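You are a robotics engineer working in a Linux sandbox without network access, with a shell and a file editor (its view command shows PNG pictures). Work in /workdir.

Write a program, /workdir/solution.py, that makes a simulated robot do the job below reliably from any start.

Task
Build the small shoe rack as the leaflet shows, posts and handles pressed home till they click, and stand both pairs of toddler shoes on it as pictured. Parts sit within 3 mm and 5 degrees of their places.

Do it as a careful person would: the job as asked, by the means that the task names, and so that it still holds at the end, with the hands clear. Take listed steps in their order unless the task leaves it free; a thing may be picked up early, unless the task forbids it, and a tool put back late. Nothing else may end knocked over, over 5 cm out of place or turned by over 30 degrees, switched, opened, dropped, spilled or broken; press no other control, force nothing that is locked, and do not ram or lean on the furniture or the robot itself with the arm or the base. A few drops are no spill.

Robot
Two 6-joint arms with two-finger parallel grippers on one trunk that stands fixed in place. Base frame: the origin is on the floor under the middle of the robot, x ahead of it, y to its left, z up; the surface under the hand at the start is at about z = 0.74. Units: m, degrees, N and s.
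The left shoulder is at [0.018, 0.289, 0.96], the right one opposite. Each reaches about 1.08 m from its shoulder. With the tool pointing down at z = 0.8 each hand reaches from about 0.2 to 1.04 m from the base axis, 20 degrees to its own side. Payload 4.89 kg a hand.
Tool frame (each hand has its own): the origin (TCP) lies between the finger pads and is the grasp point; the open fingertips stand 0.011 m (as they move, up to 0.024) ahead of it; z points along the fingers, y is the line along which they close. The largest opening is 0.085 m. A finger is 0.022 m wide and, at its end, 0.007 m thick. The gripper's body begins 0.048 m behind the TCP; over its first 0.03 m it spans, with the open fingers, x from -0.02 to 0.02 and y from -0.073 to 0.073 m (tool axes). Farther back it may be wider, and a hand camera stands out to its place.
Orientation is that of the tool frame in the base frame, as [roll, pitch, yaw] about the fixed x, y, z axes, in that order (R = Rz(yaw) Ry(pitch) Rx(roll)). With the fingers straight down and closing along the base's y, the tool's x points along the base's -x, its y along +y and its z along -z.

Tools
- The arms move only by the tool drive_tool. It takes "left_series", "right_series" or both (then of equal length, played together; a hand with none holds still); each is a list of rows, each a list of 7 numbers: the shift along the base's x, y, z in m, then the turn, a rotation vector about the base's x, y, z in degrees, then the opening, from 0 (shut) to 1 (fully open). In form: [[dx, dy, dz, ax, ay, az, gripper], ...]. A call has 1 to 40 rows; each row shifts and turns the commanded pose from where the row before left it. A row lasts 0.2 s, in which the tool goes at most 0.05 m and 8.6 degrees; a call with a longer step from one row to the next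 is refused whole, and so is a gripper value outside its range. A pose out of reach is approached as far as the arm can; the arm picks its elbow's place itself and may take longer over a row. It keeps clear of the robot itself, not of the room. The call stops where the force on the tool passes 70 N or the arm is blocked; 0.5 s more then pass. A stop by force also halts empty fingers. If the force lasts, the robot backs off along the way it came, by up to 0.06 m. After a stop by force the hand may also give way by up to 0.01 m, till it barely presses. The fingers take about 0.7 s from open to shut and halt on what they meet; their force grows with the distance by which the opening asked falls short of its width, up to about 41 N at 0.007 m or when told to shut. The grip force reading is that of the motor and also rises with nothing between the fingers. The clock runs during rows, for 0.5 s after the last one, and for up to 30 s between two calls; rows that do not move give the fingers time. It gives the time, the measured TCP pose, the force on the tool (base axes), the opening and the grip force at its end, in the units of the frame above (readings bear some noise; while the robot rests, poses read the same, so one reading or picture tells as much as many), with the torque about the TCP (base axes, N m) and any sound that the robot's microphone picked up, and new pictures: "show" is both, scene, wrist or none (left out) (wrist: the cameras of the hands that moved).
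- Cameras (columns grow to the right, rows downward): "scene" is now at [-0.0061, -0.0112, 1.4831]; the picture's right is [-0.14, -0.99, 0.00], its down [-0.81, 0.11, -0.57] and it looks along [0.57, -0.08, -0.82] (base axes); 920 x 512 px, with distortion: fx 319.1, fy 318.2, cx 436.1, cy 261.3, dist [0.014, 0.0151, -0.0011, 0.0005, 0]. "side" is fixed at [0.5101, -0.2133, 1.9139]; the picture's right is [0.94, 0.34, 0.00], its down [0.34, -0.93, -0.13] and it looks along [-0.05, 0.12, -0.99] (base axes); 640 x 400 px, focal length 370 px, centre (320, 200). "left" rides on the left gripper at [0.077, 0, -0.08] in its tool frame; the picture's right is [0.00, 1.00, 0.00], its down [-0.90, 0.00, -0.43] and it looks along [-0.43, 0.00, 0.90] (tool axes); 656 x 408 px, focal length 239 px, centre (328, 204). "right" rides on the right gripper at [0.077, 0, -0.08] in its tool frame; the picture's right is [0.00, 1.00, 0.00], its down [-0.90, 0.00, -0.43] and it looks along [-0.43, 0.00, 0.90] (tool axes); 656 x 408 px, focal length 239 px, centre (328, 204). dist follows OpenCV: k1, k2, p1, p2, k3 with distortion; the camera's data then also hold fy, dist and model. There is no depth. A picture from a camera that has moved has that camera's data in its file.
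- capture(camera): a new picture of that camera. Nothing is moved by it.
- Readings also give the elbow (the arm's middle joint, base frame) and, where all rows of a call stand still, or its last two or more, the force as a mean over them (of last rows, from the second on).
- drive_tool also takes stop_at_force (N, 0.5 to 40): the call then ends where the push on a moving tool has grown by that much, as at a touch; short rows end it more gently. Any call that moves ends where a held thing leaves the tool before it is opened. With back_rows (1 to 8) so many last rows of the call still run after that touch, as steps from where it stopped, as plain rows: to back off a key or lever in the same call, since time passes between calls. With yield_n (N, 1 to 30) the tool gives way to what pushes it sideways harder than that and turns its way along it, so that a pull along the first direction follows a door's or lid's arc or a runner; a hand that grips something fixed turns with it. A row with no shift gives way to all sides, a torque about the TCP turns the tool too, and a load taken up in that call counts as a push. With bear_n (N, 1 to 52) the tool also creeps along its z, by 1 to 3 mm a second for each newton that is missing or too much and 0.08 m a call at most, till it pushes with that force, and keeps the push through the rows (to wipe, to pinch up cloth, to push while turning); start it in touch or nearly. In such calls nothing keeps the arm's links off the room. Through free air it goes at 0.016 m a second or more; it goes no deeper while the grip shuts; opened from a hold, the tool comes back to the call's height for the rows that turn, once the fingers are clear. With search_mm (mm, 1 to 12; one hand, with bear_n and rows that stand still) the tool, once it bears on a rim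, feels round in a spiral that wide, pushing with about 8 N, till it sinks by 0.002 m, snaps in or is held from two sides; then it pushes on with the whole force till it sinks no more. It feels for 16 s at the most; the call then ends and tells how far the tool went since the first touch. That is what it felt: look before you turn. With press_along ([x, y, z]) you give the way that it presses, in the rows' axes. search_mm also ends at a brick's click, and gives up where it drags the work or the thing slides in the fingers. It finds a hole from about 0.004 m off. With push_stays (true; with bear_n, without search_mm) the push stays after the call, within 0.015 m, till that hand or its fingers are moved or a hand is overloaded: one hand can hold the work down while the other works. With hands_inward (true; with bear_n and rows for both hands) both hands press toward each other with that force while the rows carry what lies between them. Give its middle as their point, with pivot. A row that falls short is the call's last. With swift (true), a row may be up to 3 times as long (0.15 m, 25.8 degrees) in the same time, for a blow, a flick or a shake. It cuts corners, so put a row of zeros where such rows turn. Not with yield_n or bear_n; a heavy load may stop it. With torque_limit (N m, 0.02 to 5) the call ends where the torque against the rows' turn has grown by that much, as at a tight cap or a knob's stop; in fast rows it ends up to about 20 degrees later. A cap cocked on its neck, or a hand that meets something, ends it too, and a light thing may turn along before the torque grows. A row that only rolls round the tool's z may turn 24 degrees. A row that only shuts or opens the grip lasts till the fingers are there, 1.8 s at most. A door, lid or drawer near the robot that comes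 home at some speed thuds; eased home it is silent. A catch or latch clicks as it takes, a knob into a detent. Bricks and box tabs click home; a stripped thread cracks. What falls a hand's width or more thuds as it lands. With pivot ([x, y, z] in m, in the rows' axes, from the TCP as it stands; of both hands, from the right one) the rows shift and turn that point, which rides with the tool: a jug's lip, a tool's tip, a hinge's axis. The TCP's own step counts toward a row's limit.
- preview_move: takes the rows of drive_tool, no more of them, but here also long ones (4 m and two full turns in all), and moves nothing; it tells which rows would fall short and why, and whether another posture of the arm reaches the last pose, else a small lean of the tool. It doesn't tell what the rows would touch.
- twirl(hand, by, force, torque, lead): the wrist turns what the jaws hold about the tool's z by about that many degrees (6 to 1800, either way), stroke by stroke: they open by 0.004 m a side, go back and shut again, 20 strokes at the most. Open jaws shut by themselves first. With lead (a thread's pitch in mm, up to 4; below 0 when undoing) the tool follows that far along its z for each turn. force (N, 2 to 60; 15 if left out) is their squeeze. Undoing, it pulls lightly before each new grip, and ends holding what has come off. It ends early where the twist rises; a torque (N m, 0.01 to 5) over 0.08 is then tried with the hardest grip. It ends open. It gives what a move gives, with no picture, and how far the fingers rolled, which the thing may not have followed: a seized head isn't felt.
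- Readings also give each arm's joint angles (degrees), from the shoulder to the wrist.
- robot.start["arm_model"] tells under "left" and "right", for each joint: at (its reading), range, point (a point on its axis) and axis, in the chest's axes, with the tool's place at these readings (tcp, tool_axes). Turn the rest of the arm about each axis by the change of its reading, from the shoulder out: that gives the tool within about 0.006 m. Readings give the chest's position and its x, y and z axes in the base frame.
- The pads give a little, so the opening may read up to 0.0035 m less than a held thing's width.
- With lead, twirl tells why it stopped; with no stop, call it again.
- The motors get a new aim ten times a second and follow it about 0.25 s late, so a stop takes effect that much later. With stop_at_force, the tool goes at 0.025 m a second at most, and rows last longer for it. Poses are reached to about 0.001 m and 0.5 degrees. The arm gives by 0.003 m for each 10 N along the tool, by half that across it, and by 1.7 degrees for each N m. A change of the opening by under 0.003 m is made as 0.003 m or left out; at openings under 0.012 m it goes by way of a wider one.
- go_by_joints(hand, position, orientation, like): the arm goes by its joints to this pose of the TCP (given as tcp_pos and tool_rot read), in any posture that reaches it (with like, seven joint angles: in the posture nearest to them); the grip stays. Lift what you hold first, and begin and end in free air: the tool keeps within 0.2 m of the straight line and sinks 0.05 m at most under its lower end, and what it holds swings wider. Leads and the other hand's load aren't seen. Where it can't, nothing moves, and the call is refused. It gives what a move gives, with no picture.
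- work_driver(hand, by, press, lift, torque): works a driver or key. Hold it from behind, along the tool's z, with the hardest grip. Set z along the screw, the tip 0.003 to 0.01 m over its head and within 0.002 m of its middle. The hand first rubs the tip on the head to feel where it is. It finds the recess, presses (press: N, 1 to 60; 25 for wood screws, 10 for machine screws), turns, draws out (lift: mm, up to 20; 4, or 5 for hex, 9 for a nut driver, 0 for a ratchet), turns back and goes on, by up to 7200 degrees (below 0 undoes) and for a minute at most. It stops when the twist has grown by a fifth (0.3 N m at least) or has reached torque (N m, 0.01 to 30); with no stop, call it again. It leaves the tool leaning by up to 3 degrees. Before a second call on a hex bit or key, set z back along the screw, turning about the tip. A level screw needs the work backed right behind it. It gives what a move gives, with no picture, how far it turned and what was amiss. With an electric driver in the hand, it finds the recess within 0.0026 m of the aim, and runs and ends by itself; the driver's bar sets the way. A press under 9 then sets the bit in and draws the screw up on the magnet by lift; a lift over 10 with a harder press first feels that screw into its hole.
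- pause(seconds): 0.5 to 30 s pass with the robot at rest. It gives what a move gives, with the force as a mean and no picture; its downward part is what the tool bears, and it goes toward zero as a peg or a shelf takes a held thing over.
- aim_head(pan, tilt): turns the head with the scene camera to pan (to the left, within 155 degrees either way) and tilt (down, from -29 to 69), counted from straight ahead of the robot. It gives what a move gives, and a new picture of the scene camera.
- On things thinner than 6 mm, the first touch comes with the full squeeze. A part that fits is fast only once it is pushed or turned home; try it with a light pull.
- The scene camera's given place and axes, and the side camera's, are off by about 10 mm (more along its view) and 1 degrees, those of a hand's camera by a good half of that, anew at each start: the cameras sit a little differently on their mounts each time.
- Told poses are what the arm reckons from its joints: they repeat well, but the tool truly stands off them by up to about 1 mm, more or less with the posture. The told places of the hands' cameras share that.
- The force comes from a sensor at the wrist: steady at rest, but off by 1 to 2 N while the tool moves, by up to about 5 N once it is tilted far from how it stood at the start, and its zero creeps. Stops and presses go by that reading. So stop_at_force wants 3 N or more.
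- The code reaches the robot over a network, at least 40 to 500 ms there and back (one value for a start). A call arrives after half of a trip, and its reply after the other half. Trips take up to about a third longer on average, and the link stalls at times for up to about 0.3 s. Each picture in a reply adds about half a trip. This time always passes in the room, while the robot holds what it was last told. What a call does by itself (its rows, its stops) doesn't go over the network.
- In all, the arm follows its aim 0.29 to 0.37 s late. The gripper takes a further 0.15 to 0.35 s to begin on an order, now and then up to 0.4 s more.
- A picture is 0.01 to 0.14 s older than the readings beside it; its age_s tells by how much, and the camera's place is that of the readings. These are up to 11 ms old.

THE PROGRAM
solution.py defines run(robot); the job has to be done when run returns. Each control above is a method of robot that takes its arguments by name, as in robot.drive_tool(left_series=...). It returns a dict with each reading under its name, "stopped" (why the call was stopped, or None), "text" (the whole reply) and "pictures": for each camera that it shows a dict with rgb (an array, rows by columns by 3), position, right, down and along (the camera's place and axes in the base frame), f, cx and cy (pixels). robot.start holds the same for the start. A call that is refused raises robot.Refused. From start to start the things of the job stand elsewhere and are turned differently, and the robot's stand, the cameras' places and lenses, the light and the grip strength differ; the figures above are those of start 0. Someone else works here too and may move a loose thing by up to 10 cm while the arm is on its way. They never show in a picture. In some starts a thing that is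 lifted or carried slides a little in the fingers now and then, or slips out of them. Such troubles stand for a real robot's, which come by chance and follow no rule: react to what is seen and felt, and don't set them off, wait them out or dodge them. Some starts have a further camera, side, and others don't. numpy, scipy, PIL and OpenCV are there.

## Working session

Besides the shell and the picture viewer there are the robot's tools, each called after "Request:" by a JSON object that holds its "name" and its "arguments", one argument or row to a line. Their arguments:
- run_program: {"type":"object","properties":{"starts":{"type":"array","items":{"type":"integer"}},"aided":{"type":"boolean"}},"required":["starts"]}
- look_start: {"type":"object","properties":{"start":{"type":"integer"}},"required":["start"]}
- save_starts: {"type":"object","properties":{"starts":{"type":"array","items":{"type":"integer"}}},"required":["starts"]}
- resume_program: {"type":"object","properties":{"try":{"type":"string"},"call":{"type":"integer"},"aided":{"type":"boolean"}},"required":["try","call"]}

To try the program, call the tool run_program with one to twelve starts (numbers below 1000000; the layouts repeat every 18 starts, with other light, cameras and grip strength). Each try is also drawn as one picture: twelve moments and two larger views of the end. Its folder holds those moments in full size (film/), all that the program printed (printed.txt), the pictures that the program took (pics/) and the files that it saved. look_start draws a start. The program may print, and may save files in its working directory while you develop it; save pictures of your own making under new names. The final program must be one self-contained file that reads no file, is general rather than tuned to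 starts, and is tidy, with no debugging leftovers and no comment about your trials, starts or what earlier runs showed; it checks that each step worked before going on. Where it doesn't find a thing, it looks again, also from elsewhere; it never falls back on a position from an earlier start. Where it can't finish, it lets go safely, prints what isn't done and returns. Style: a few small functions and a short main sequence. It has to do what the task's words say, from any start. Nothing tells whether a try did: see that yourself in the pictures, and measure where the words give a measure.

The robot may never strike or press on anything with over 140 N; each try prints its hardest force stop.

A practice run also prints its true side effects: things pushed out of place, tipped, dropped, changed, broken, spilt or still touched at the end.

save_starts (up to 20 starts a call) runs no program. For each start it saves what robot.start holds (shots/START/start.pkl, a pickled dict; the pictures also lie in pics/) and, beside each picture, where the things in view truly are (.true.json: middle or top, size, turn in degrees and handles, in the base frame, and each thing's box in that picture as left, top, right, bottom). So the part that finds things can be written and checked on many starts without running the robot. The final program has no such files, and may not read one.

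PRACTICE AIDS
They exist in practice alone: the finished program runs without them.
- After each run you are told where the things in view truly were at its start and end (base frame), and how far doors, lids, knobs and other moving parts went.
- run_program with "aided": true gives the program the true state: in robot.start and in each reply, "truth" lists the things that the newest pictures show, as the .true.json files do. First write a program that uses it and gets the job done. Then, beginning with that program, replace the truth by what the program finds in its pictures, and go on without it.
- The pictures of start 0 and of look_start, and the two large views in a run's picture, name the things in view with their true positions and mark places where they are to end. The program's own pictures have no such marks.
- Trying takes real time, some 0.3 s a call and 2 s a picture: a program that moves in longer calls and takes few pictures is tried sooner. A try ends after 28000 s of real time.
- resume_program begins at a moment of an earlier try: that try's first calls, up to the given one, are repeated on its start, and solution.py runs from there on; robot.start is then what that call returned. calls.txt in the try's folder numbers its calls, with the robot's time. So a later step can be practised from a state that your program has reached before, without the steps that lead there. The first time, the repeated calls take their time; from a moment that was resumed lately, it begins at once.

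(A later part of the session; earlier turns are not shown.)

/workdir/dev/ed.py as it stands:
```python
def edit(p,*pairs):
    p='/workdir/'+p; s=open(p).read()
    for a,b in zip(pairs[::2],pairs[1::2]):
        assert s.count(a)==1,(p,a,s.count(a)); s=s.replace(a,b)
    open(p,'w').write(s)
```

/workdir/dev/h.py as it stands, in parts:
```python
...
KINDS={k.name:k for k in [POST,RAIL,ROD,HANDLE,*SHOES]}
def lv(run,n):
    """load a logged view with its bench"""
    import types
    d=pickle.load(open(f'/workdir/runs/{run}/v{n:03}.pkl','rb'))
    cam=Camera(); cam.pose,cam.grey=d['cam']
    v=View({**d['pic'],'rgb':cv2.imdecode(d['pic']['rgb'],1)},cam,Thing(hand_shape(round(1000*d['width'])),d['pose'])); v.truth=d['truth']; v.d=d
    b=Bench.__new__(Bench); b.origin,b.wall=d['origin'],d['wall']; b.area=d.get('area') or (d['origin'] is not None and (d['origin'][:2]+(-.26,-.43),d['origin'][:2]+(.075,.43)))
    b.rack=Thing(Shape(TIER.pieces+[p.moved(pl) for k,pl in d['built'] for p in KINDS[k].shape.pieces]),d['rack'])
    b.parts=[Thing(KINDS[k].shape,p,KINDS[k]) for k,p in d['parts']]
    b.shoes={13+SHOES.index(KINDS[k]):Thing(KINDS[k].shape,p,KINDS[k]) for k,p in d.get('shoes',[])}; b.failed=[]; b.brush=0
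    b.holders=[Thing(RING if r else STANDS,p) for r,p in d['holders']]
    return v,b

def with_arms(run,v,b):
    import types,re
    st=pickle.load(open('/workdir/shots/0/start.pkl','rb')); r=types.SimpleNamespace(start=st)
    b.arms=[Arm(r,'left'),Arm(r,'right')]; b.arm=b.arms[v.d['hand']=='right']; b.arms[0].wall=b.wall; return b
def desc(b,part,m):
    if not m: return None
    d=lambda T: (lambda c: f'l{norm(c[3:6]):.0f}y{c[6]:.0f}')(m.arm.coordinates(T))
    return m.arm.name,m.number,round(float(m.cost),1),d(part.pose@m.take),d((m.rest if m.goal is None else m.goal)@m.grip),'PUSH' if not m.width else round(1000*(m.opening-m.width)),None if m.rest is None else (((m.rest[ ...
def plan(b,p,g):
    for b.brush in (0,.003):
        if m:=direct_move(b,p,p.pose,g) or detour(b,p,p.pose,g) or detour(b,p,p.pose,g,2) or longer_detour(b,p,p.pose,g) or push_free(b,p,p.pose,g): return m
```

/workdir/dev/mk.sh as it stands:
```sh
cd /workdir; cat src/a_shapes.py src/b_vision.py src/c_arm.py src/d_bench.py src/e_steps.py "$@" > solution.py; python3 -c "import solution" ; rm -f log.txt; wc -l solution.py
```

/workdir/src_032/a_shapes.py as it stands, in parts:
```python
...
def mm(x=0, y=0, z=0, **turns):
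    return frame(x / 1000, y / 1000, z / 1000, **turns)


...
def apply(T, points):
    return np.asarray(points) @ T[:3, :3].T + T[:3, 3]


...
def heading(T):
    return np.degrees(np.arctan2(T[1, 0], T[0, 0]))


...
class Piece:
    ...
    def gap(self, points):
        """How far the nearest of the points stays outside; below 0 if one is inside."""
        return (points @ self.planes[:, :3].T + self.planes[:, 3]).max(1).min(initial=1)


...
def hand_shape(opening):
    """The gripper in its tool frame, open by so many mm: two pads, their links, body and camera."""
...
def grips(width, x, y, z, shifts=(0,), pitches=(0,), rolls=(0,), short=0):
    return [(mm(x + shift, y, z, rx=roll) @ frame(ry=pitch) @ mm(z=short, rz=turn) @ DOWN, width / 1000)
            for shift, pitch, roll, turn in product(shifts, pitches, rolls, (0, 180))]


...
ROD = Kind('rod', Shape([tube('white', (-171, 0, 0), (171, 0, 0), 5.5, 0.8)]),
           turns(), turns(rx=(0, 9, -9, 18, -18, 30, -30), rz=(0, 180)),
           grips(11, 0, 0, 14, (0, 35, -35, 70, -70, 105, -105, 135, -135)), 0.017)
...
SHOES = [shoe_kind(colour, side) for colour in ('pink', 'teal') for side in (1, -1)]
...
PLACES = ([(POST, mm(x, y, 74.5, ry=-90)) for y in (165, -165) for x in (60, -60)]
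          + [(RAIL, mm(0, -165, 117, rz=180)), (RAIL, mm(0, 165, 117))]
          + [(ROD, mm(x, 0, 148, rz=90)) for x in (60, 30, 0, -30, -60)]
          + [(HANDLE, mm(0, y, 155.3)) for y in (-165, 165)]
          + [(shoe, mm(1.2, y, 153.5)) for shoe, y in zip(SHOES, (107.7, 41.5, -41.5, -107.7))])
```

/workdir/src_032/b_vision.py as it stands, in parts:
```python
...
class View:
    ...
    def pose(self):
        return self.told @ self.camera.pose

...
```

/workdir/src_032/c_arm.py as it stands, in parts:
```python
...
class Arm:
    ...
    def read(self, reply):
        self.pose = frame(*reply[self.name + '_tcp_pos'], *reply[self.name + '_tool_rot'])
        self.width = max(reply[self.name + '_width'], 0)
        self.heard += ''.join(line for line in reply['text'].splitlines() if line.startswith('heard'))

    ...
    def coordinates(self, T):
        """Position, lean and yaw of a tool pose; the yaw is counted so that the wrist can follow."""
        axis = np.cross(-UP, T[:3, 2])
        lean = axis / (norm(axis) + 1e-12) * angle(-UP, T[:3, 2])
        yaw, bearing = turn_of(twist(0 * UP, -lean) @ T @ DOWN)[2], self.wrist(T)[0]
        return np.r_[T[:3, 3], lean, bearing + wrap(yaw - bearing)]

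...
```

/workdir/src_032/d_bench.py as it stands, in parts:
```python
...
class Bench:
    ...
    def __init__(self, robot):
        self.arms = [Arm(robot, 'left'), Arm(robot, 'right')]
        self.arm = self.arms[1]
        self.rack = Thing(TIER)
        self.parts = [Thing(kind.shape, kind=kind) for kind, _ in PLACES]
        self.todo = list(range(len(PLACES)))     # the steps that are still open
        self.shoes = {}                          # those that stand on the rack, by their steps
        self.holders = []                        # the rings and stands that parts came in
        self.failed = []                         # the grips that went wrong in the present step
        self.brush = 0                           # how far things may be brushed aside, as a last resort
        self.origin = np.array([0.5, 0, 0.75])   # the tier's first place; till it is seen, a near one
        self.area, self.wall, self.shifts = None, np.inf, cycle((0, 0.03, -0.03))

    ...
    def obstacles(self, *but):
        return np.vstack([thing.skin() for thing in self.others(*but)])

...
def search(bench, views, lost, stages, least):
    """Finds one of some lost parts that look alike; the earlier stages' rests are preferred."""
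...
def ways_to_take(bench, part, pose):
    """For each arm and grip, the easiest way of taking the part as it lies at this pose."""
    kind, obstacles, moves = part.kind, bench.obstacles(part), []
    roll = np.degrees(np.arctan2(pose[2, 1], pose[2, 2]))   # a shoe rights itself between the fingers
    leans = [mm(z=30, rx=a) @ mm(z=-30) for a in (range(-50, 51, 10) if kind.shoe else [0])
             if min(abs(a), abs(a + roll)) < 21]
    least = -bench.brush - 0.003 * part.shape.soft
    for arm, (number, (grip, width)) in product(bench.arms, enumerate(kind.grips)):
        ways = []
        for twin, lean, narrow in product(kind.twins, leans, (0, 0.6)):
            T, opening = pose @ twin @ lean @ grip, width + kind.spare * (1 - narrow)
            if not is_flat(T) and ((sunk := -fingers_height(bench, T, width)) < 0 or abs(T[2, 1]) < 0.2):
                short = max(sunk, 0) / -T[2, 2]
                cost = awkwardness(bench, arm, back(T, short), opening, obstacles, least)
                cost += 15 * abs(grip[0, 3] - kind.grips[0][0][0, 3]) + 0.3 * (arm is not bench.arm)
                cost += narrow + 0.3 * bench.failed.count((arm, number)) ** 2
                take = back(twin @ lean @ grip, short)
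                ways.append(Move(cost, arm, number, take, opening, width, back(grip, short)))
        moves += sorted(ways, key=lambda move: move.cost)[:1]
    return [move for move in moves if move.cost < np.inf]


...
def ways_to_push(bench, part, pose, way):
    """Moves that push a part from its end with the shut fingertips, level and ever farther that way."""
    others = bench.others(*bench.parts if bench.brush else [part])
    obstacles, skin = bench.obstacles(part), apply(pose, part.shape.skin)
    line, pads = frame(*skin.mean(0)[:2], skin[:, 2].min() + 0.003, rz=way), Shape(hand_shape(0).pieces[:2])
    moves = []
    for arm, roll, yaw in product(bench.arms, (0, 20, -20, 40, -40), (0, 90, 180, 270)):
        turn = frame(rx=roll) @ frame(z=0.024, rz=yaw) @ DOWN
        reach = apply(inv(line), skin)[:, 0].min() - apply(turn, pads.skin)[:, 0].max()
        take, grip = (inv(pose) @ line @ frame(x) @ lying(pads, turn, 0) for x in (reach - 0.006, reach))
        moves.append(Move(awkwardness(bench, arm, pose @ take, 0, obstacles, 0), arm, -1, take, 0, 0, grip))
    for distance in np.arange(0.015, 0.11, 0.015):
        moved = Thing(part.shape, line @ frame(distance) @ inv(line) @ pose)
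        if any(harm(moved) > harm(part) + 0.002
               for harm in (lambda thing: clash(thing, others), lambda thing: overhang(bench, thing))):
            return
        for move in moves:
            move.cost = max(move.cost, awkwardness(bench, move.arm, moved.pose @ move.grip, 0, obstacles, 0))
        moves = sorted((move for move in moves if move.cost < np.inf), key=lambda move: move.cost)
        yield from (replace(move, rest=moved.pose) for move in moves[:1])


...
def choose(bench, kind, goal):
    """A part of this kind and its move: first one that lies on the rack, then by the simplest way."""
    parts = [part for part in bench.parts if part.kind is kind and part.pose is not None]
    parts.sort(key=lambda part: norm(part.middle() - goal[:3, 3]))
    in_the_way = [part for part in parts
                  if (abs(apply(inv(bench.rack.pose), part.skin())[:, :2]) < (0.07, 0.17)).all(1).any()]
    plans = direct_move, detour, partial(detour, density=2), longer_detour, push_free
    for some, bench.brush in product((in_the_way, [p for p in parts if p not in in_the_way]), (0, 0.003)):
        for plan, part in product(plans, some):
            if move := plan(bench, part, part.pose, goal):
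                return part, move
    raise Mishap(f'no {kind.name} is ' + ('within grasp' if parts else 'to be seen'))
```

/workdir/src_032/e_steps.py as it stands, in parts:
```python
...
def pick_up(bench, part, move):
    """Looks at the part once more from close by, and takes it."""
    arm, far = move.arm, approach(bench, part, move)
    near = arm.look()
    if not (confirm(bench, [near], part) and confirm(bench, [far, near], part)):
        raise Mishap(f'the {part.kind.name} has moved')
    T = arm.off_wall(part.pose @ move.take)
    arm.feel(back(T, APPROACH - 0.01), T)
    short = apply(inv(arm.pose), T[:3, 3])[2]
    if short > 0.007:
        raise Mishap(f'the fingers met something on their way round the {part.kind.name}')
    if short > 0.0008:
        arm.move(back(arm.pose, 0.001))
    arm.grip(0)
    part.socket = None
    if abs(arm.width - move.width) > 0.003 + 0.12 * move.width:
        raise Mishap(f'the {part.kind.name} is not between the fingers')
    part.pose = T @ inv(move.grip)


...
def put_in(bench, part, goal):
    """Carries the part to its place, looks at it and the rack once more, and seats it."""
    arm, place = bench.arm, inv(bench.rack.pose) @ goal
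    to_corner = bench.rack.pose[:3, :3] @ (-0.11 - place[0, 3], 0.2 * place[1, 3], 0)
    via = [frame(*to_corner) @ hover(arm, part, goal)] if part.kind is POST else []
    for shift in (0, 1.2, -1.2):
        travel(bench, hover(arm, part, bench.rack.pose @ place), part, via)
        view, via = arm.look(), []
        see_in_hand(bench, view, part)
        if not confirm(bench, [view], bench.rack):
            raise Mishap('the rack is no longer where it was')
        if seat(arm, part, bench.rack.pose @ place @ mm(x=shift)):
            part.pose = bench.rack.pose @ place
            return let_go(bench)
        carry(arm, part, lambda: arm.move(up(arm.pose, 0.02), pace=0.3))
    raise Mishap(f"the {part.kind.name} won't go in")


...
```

View /workdir/v/b.png

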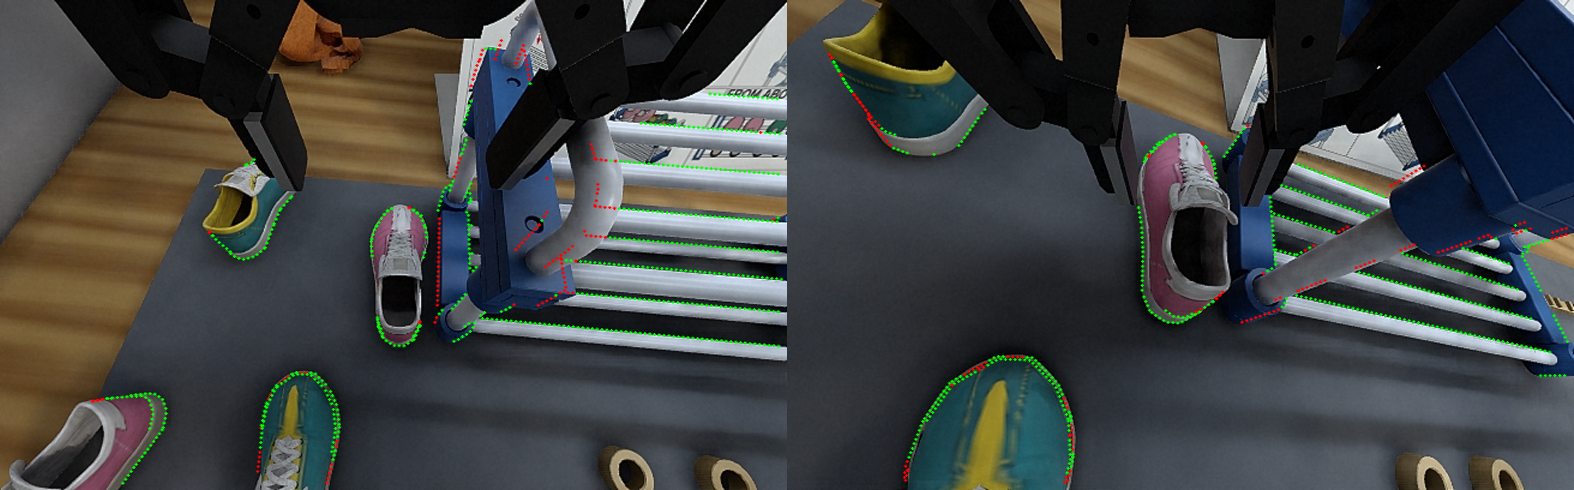

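View /workdir/v/a.png

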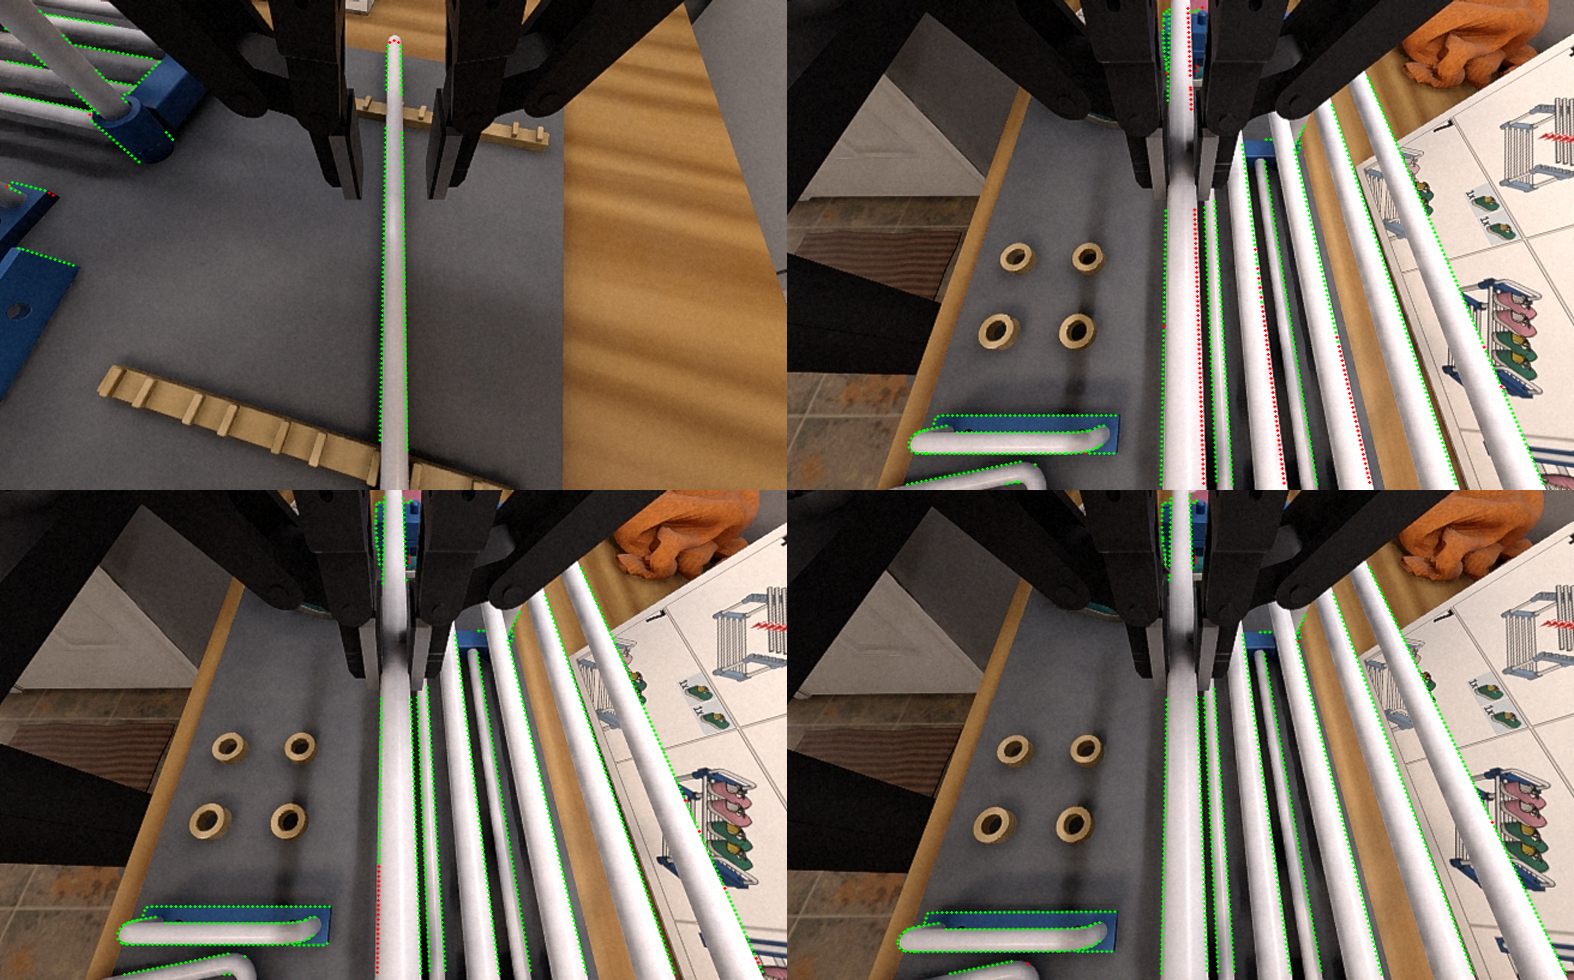

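```bash
cd /workdir; pkill -9 -f mock2.py; python - <<'E'
exec(open('/workdir/dev/ed.py').read())
edit('src/d_bench.py',
"""        self.brush = 0                           # how far things may be brushed aside, as a last resort
""",
"""        self.wary = 0                            # the further room that the hand wants since it met something
        self.margin = 0                          # what the plan in hand gets of that; below 0 it may brush things
""",
"        self.failed = []\n        if part","        self.failed, self.wary = [], 0\n        if part",
"least = -bench.brush - 0.003 * part.shape.soft","least = bench.margin - 0.003 * part.shape.soft",
"*bench.parts if bench.brush else [part]","*bench.parts if bench.margin < 0 else [part]",
"""    for some, bench.brush in product((in_the_way, [p for p in parts if p not in in_the_way]), (0, 0.003)):
""",
"""    margins = [margin for margin in (0.012, 0.009, 0.006, 0.003, 0, -0.003) if margin <= bench.wary]
    for some, bench.margin in product((in_the_way, [p for p in parts if p not in in_the_way]), margins):
""")
edit('src/e_steps.py',
"""    if short > 0.007:
""","""    if short > 0.007:
        bench.wary += 0.006
""",
"    for shift in (0, 1.2, -1.2):","    for shift in (0, 2.5, -2.5, 5, -5) if part.kind is ROD else (0, 1.2, -1.2):")
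E
sed -i 's/b.brush=0/b.margin=0; b.wary=0/; s/for b.brush in (0,.003)/for b.margin in (0,-.003)/' dev/h.py; grep -n brush src/* dev/*.py | cut -c1-140
cat > /tmp/q10.py <<'E'
exec(open('/workdir/dev/h.py').read())
v,b=lv('032_start65',71); with_arms('',v,b)
p=next(p for p in b.parts if p.kind is SHOES[0]); goal=b.rack.pose@PLACES[13][1]
def gaps(T,op):
    near=apply(inv(T),b.obstacles(p)); return np.array([pc.gap(near) for pc in hand_shape(round(1000*op)).pieces])*1000
for b.wary in (0,0.006,0.012):
    t0=time.time(); q,m=choose(b,p.kind,goal); print(b.wary,b.margin,desc(b,p,m),round(time.time()-t0,1),gaps(p.pose@m.take,m.opening))
    if not m.width:
        print('   end',gaps(m.rest@m.grip,0),m.arm.coordinates(p.pose@m.take)); keep=p.pose; p.pose=m.rest; q,n=choose(b,p.kind,goal); print('   then',b.margin,desc(b,p,n),gaps(p.pose@n.take,n.opening)); p.pose=keep
b.margin=0
for turn in (0,180):
    print(turn,[(round(1000*(m.rest-p.pose)[0,3]),round(m.cost,1)) for m in ways_to_push(b,p,p.pose,heading(p.pose)+turn)])
for a in (-20,-25,-30,-35):
    for g in (0,2,4):
        print(a,g,gaps(p.pose@mm(z=30,rx=a)@mm(z=-30)@p.kind.grips[g][0],.047))
E
OMP_NUM_THREADS=1 timeout 250 python /tmp/q10.py
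```

```text
src/d_bench.py:32:        self.margin = 0                          # what the plan in hand gets of that; below 0 it may brush things
dev/rand_plan.py:42:            if verbose: print(kind.name,desc(b,part,m),b.brush)
dev/rand_plan.py:44:            if b.brush: notes.append('brush '+kind.name)
0 0 ('left', 0, 3.2, 'l21y4', 'l0y-0', 9, None) 2.3 [ 5.25 46.23  6.18 56.13 28.16 21.84 15.05 39.84]
0.006 0.006 ('left', -1, 1.0, 'l20y4', 'l20y4', 'PUSH', (array([-119.,  207.,   -1.]), 4, False)) 37.8 [33.48 37.65 13.79 40.51 37.86 33.43 22.26 41.53]
   end [24.64 29.19  7.86 40.37 29.71 26.69 16.04 34.2 ] [  0.76   0.22   0.78 -19.94  -1.5    0.     4.3 ]
   then 0.006 ('left', 0, 0.1, 'l1y4', 'l0y-0', 22, None) [49.51  7.52 37.62 17.12 31.02 17.74 12.02 57.77]
0.012 0.012 ('left', -1, 1.0, 'l20y4', 'l20y4', 'PUSH', (array([-104.,  208.,   -1.]), 4, False)) 36.9 [33.48 37.65 13.79 40.51 37.86 33.43 22.26 41.53]
   end [24.81 29.19  8.23 40.37 29.71 26.69 19.05 38.67] [  0.76   0.22   0.78 -19.94  -1.5    0.     4.3 ]
   then 0.012 ('left', 0, 1.2, 'l11y4', 'l0y-0', 9, None) [34.51 14.09 24.18 15.37 27.33 11.71 12.78 44.79]
0 [(15, np.float64(1.0)), (30, np.float64(1.0)), (45, np.float64(1.0))]
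180 [(-15, np.float64(1.0)), (-30, np.float64(1.0)), (-45, np.float64(1.0)), (-60, np.float64(1.0)), (-75, np.float64(1.0)), (-90, np.float64(1.0)), (-105, np.float64(1.0))]
-20 0 [ 5.25 46.23  6.18 56.13 28.16 21.84 15.05 39.84]
-20 2 [ 5.16 46.23  8.51 44.38 31.34 23.48 16.1  39.84]
-20 4 [ 4.33 46.23  1.93 57.16 27.1  21.84 13.16 24.49]
-25 0 [ 7.57 42.73 10.49 51.47 32.58 27.69 22.67 37.04]
-25 2 [ 5.76 42.73 15.32 35.28 35.17 29.46 23.06 45.69]
-25 4 [ 5.63 42.73  7.94 54.44 29.98 27.69 20.67 21.14]
-30 0 [ 8.81 39.11 14.25 43.67 35.57 33.03 29.68 33.07]
-30 2 [ 8.44 39.11 16.71 31.68 38.53 35.36 29.92 51.03]
-30 4 [ 8.17 39.11 11.49 45.9  33.94 31.4  27.69 17.79]
-35 0 [ 9.44 35.37 17.75 33.88 41.22 37.8  36.49 29.7 ]
-35 2 [10.49 37.21 20.51 28.46 42.26 41.02 36.51 52.74]
-35 4 [ 9.66 35.37 14.9  37.24 37.24 27.01 34.11 15.79]
```

```bash
cd /workdir; python - <<'E'
exec(open('/workdir/dev/ed.py').read())
edit('src/d_bench.py',
"""        self.margin = 0                          # what the plan in hand gets of that; below 0 it may brush things
""","""        self.margin = 0                          # what a plan grants of that; below 0 it may brush things
""",
"""    leans = [mm(z=30, rx=a) @ mm(z=-30) for a in (range(-50, 51, 10) if kind.shoe else [0])
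             if min(abs(a), abs(a + roll)) < 21]
""","""    leans = [(mm(z=30, rx=a) @ mm(z=-30), 0.0005 * abs(a))   # and the further opening that each needs
             for a in (range(-50, 51, 10) if kind.shoe else [0]) if min(abs(a), abs(a + roll)) < 21]
""",
"""        for twin, lean, narrow in product(kind.twins, leans, (0, 0.6)):
            T, opening = pose @ twin @ lean @ grip, width + kind.spare * (1 - narrow)
""","""        for twin, (lean, wider), narrow in product(kind.twins, leans, (0, 0.6)):
            T, opening = pose @ twin @ lean @ grip, min(width + wider + kind.spare * (1 - narrow), 0.085)
""")
E
sed -i 's/b\.brush/b.margin/g' dev/rand_plan.py
cat > /tmp/q11.py <<'E'
exec(open('/workdir/dev/h.py').read())
if sys.argv[1]=='a':
    v,b=lv('032_start65',71); with_arms('',v,b)
    p=next(p for p in b.parts if p.kind is SHOES[0]); goal=b.rack.pose@PLACES[13][1]
    def gaps(T,op):
        near=apply(inv(T),b.obstacles(p)); return np.array([pc.gap(near) for pc in hand_shape(round(1000*op)).pieces])*1000
    t0=time.time(); q,m=choose(b,p.kind,goal); print(b.wary,b.margin,desc(b,p,m),round(time.time()-t0,1),gaps(p.pose@m.take,m.opening))
else:
    import re
    for f in sorted(glob.glob('/workdir/runs/03[12]*/log.txt')):
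        run=f.split('/')[3]; L=open(f).read().splitlines()
        if run.endswith('65'): continue
        for i,l in enumerate(L):
            m=re.search(r'MOVE (.* shoe) (\w+) ([\d.]+) .* (l\d+)y',l)
            if m and not re.search(r'\] +l[0-5]y',l):
                n=int(re.search(r'\[(\d+)\] (True|False)',next(x for x in L[i+1:] if 'confirm' in x))[1])
                v,b=lv(run,n); with_arms('',v,b); k=KINDS[m[1]]; t0=time.time()
                try: p,mv=choose(b,k,b.rack.pose@PLACES[13+SHOES.index(k)][1]); print(run,l.split('MOVE')[1].replace('  ',' ')[:75],'->',desc(b,p,mv),b.margin,flush=True)
                except Mishap as e: print(run,l,e)
E
export OMP_NUM_THREADS=1; timeout 100 python /tmp/q11.py a > /tmp/qa.txt & timeout 100 python /tmp/q11.py b; wait; cat /tmp/qa.txt
```

```text
031_start117  left pink shoe left 1.0 [ -5.6 475.7 30.4] l12y-22 l0y-0  -> ('left', 0, 0.7, 'l12y-22', 'l0y-0', 32, None) 0
031_start120  right pink shoe left 2.2 [-203.5 454.4  31.6] l12y68 l0y0  -> ('left', 0, 2.2, 'l12y68', 'l0y0', 27, None) 0
031_start120  right pink shoe left 2.7 [-208.6 474.4  30.5] l10y88 l0y0  -> ('left', 0, 2.1, 'l10y88', 'l0y0', 22, None) 0
031_start120  right teal shoe left 1.7 [  1. -106.3 187.5] l10y0 l0y0  -> ('left', 0, 1.9, 'l10y0', 'l0y0', 27, None) 0
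031_start121  right teal shoe left 2.0 [  1.3 -106.9 187.4] l10y2 l0y1  -> ('left', 0, 2.2, 'l10y2', 'l0y1', 27, None) 0
031_start123  left teal shoe left 2.5 [ 29.7 483.2 28.8] l16y89 l25y1  -> ('left', 8, 2.5, 'l16y89', 'l25y1', 22, None) 0
031_start125  right pink shoe left 2.4 [-165.2 468.5  31.3] l11y90 l0y-1  -> ('left', 0, 2.4, 'l11y90', 'l0y-1', 22, None) 0
031_start126  left pink shoe right 0.3 [ -1.5 276.1 33.6] l6y4 l0y-0  -> ('right', 0, 0.3, 'l6y4', 'l0y-0', 27, None) 0
031_start126  left teal shoe left 0.8 [ 17.5 459.3 30.9] l13y29 l0y-0  -> ('left', 0, 0.8, 'l13y29', 'l0y-0', 32, None) 0
031_start128  left teal shoe left 3.1 [ 35.8 470.6 32.7] l21y-99 l25y-0  -> ('left', 6, 3.1, 'l21y-99', 'l25y-0', 22, None) 0
031_start129  left teal shoe left 0.9 [-38.6 473.5 31.4] l16y-19 l0y0  -> ('left', 0, 0.9, 'l16y-19', 'l0y0', 32, None) 0
031_start132  right teal shoe right 2.1 [-176.2 278.1  34.1] l6y4 l0y-0  -> ('right', 0, 1.8, 'l6y4', 'l0y-0', 27, None) 0
031_start135  left pink shoe left 0.9 [ -4.5 479.3 26.4] l9y-22 l0y-0  -> ('left', 0, 0.6, 'l9y-22', 'l0y-0', 32, None) 0
032_start171  left pink shoe left 1.1 [ -5.5 477.  28.7] l13y-22 l0y-0  -> ('left', 0, 0.8, 'l13y-22', 'l0y-0', 32, None) 0
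032_start55  right teal shoe right 2.1 [-204.2 318.  32. ] l7y3 l0y-1  -> ('right', 0, 2.1, 'l7y3', 'l0y-1', 27, None) 0
032_start56  right pink shoe left 2.3 [-165.2 409.2  33.3] l7y-80 l0y0  -> ('left', 0, 2.0, 'l7y-80', 'l0y0', 22, None) 0
032_start56  left teal shoe left 3.1 [ 36. 470.7 31.7] l20y-99 l25y0  -> ('left', 6, 3.1, 'l20y-99', 'l25y0', 22, None) 0
032_start57  left pink shoe right 0.4 [ -1.4 276.  32.6] l6y5 l0y-0  -> ('right', 0, 0.4, 'l6y5', 'l0y-0', 27, None) 0
032_start57  left teal shoe left 1.1 [-37.8 475.3 28.9] l19y-20 l0y-0  -> ('left', 0, 1.1, 'l19y-20', 'l0y-0', 37, None) 0
032_start57  left teal shoe left 1.3 [-37.8 476.5 29. ] l17y-16 l0y-0  -> ('left', 0, 1.0, 'l17y-16', 'l0y-0', 37, None) 0
032_start57  left teal shoe left 1.5 [-37.3 477.7 29.5] l13y-16 l12y-0  -> ('left', 0, 1.0, 'l18y-17', 'l0y-0', 37, None) 0
032_start60  right teal shoe right 2.1 [-176.3 278.5  33.4] l6y4 l0y0  -> ('right', 0, 1.8, 'l6y4', 'l0y0', 27, None) 0
032_start63  left pink shoe left 1.0 [ -5.2 476.6 30. ] l11y-22 l0y-0  -> ('left', 0, 0.7, 'l11y-22', 'l0y-0', 32, None) 0
032_start63  right teal shoe right 2.1 [-169.5 260.4  35.5] l6y-13 l0y-0  -> ('right', 0, 1.8, 'l6y-13', 'l0y-0', 27, None) 0
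032_start66  right pink shoe left 2.3 [-203.4 453.9  31.9] l12y68 l0y-0  -> ('left', 0, 2.3, 'l12y68', 'l0y-0', 27, None) 0
032_start66  right pink shoe left 2.9 [-208.1 473.4  30.9] l9y87 l0y0  -> ('left', 0, 2.3, 'l9y87', 'l0y0', 22, None) 0
032_start66  right teal shoe left 1.9 [ -0.4 -107.4 187.4] l10y1 l0y-0  -> ('left', 0, 2.3, 'l10y1', 'l0y-0', 27, None) 0
0 0 ('left', -1, 1.0, 'l20y4', 'l20y4', 'PUSH', (array([-119.,  207.,   -1.]), 4, False)) 41.2 [33.48 37.65 13.79 40.51 37.86 33.43 22.26 41.53]
```

```bash
cd /workdir; sh dev/mk.sh; awk 'length>120' solution.py; python -c "import ast;ast.parse(open('solution.py').read())"; python -m pyflakes solution.py 2>/dev/null; grep -c "_log\|pickle" solution.py; cp solution.py /tmp/clean_033.py; rm -rf src_033; cp -r src src_033
```

```text
1429 solution.py
0
```

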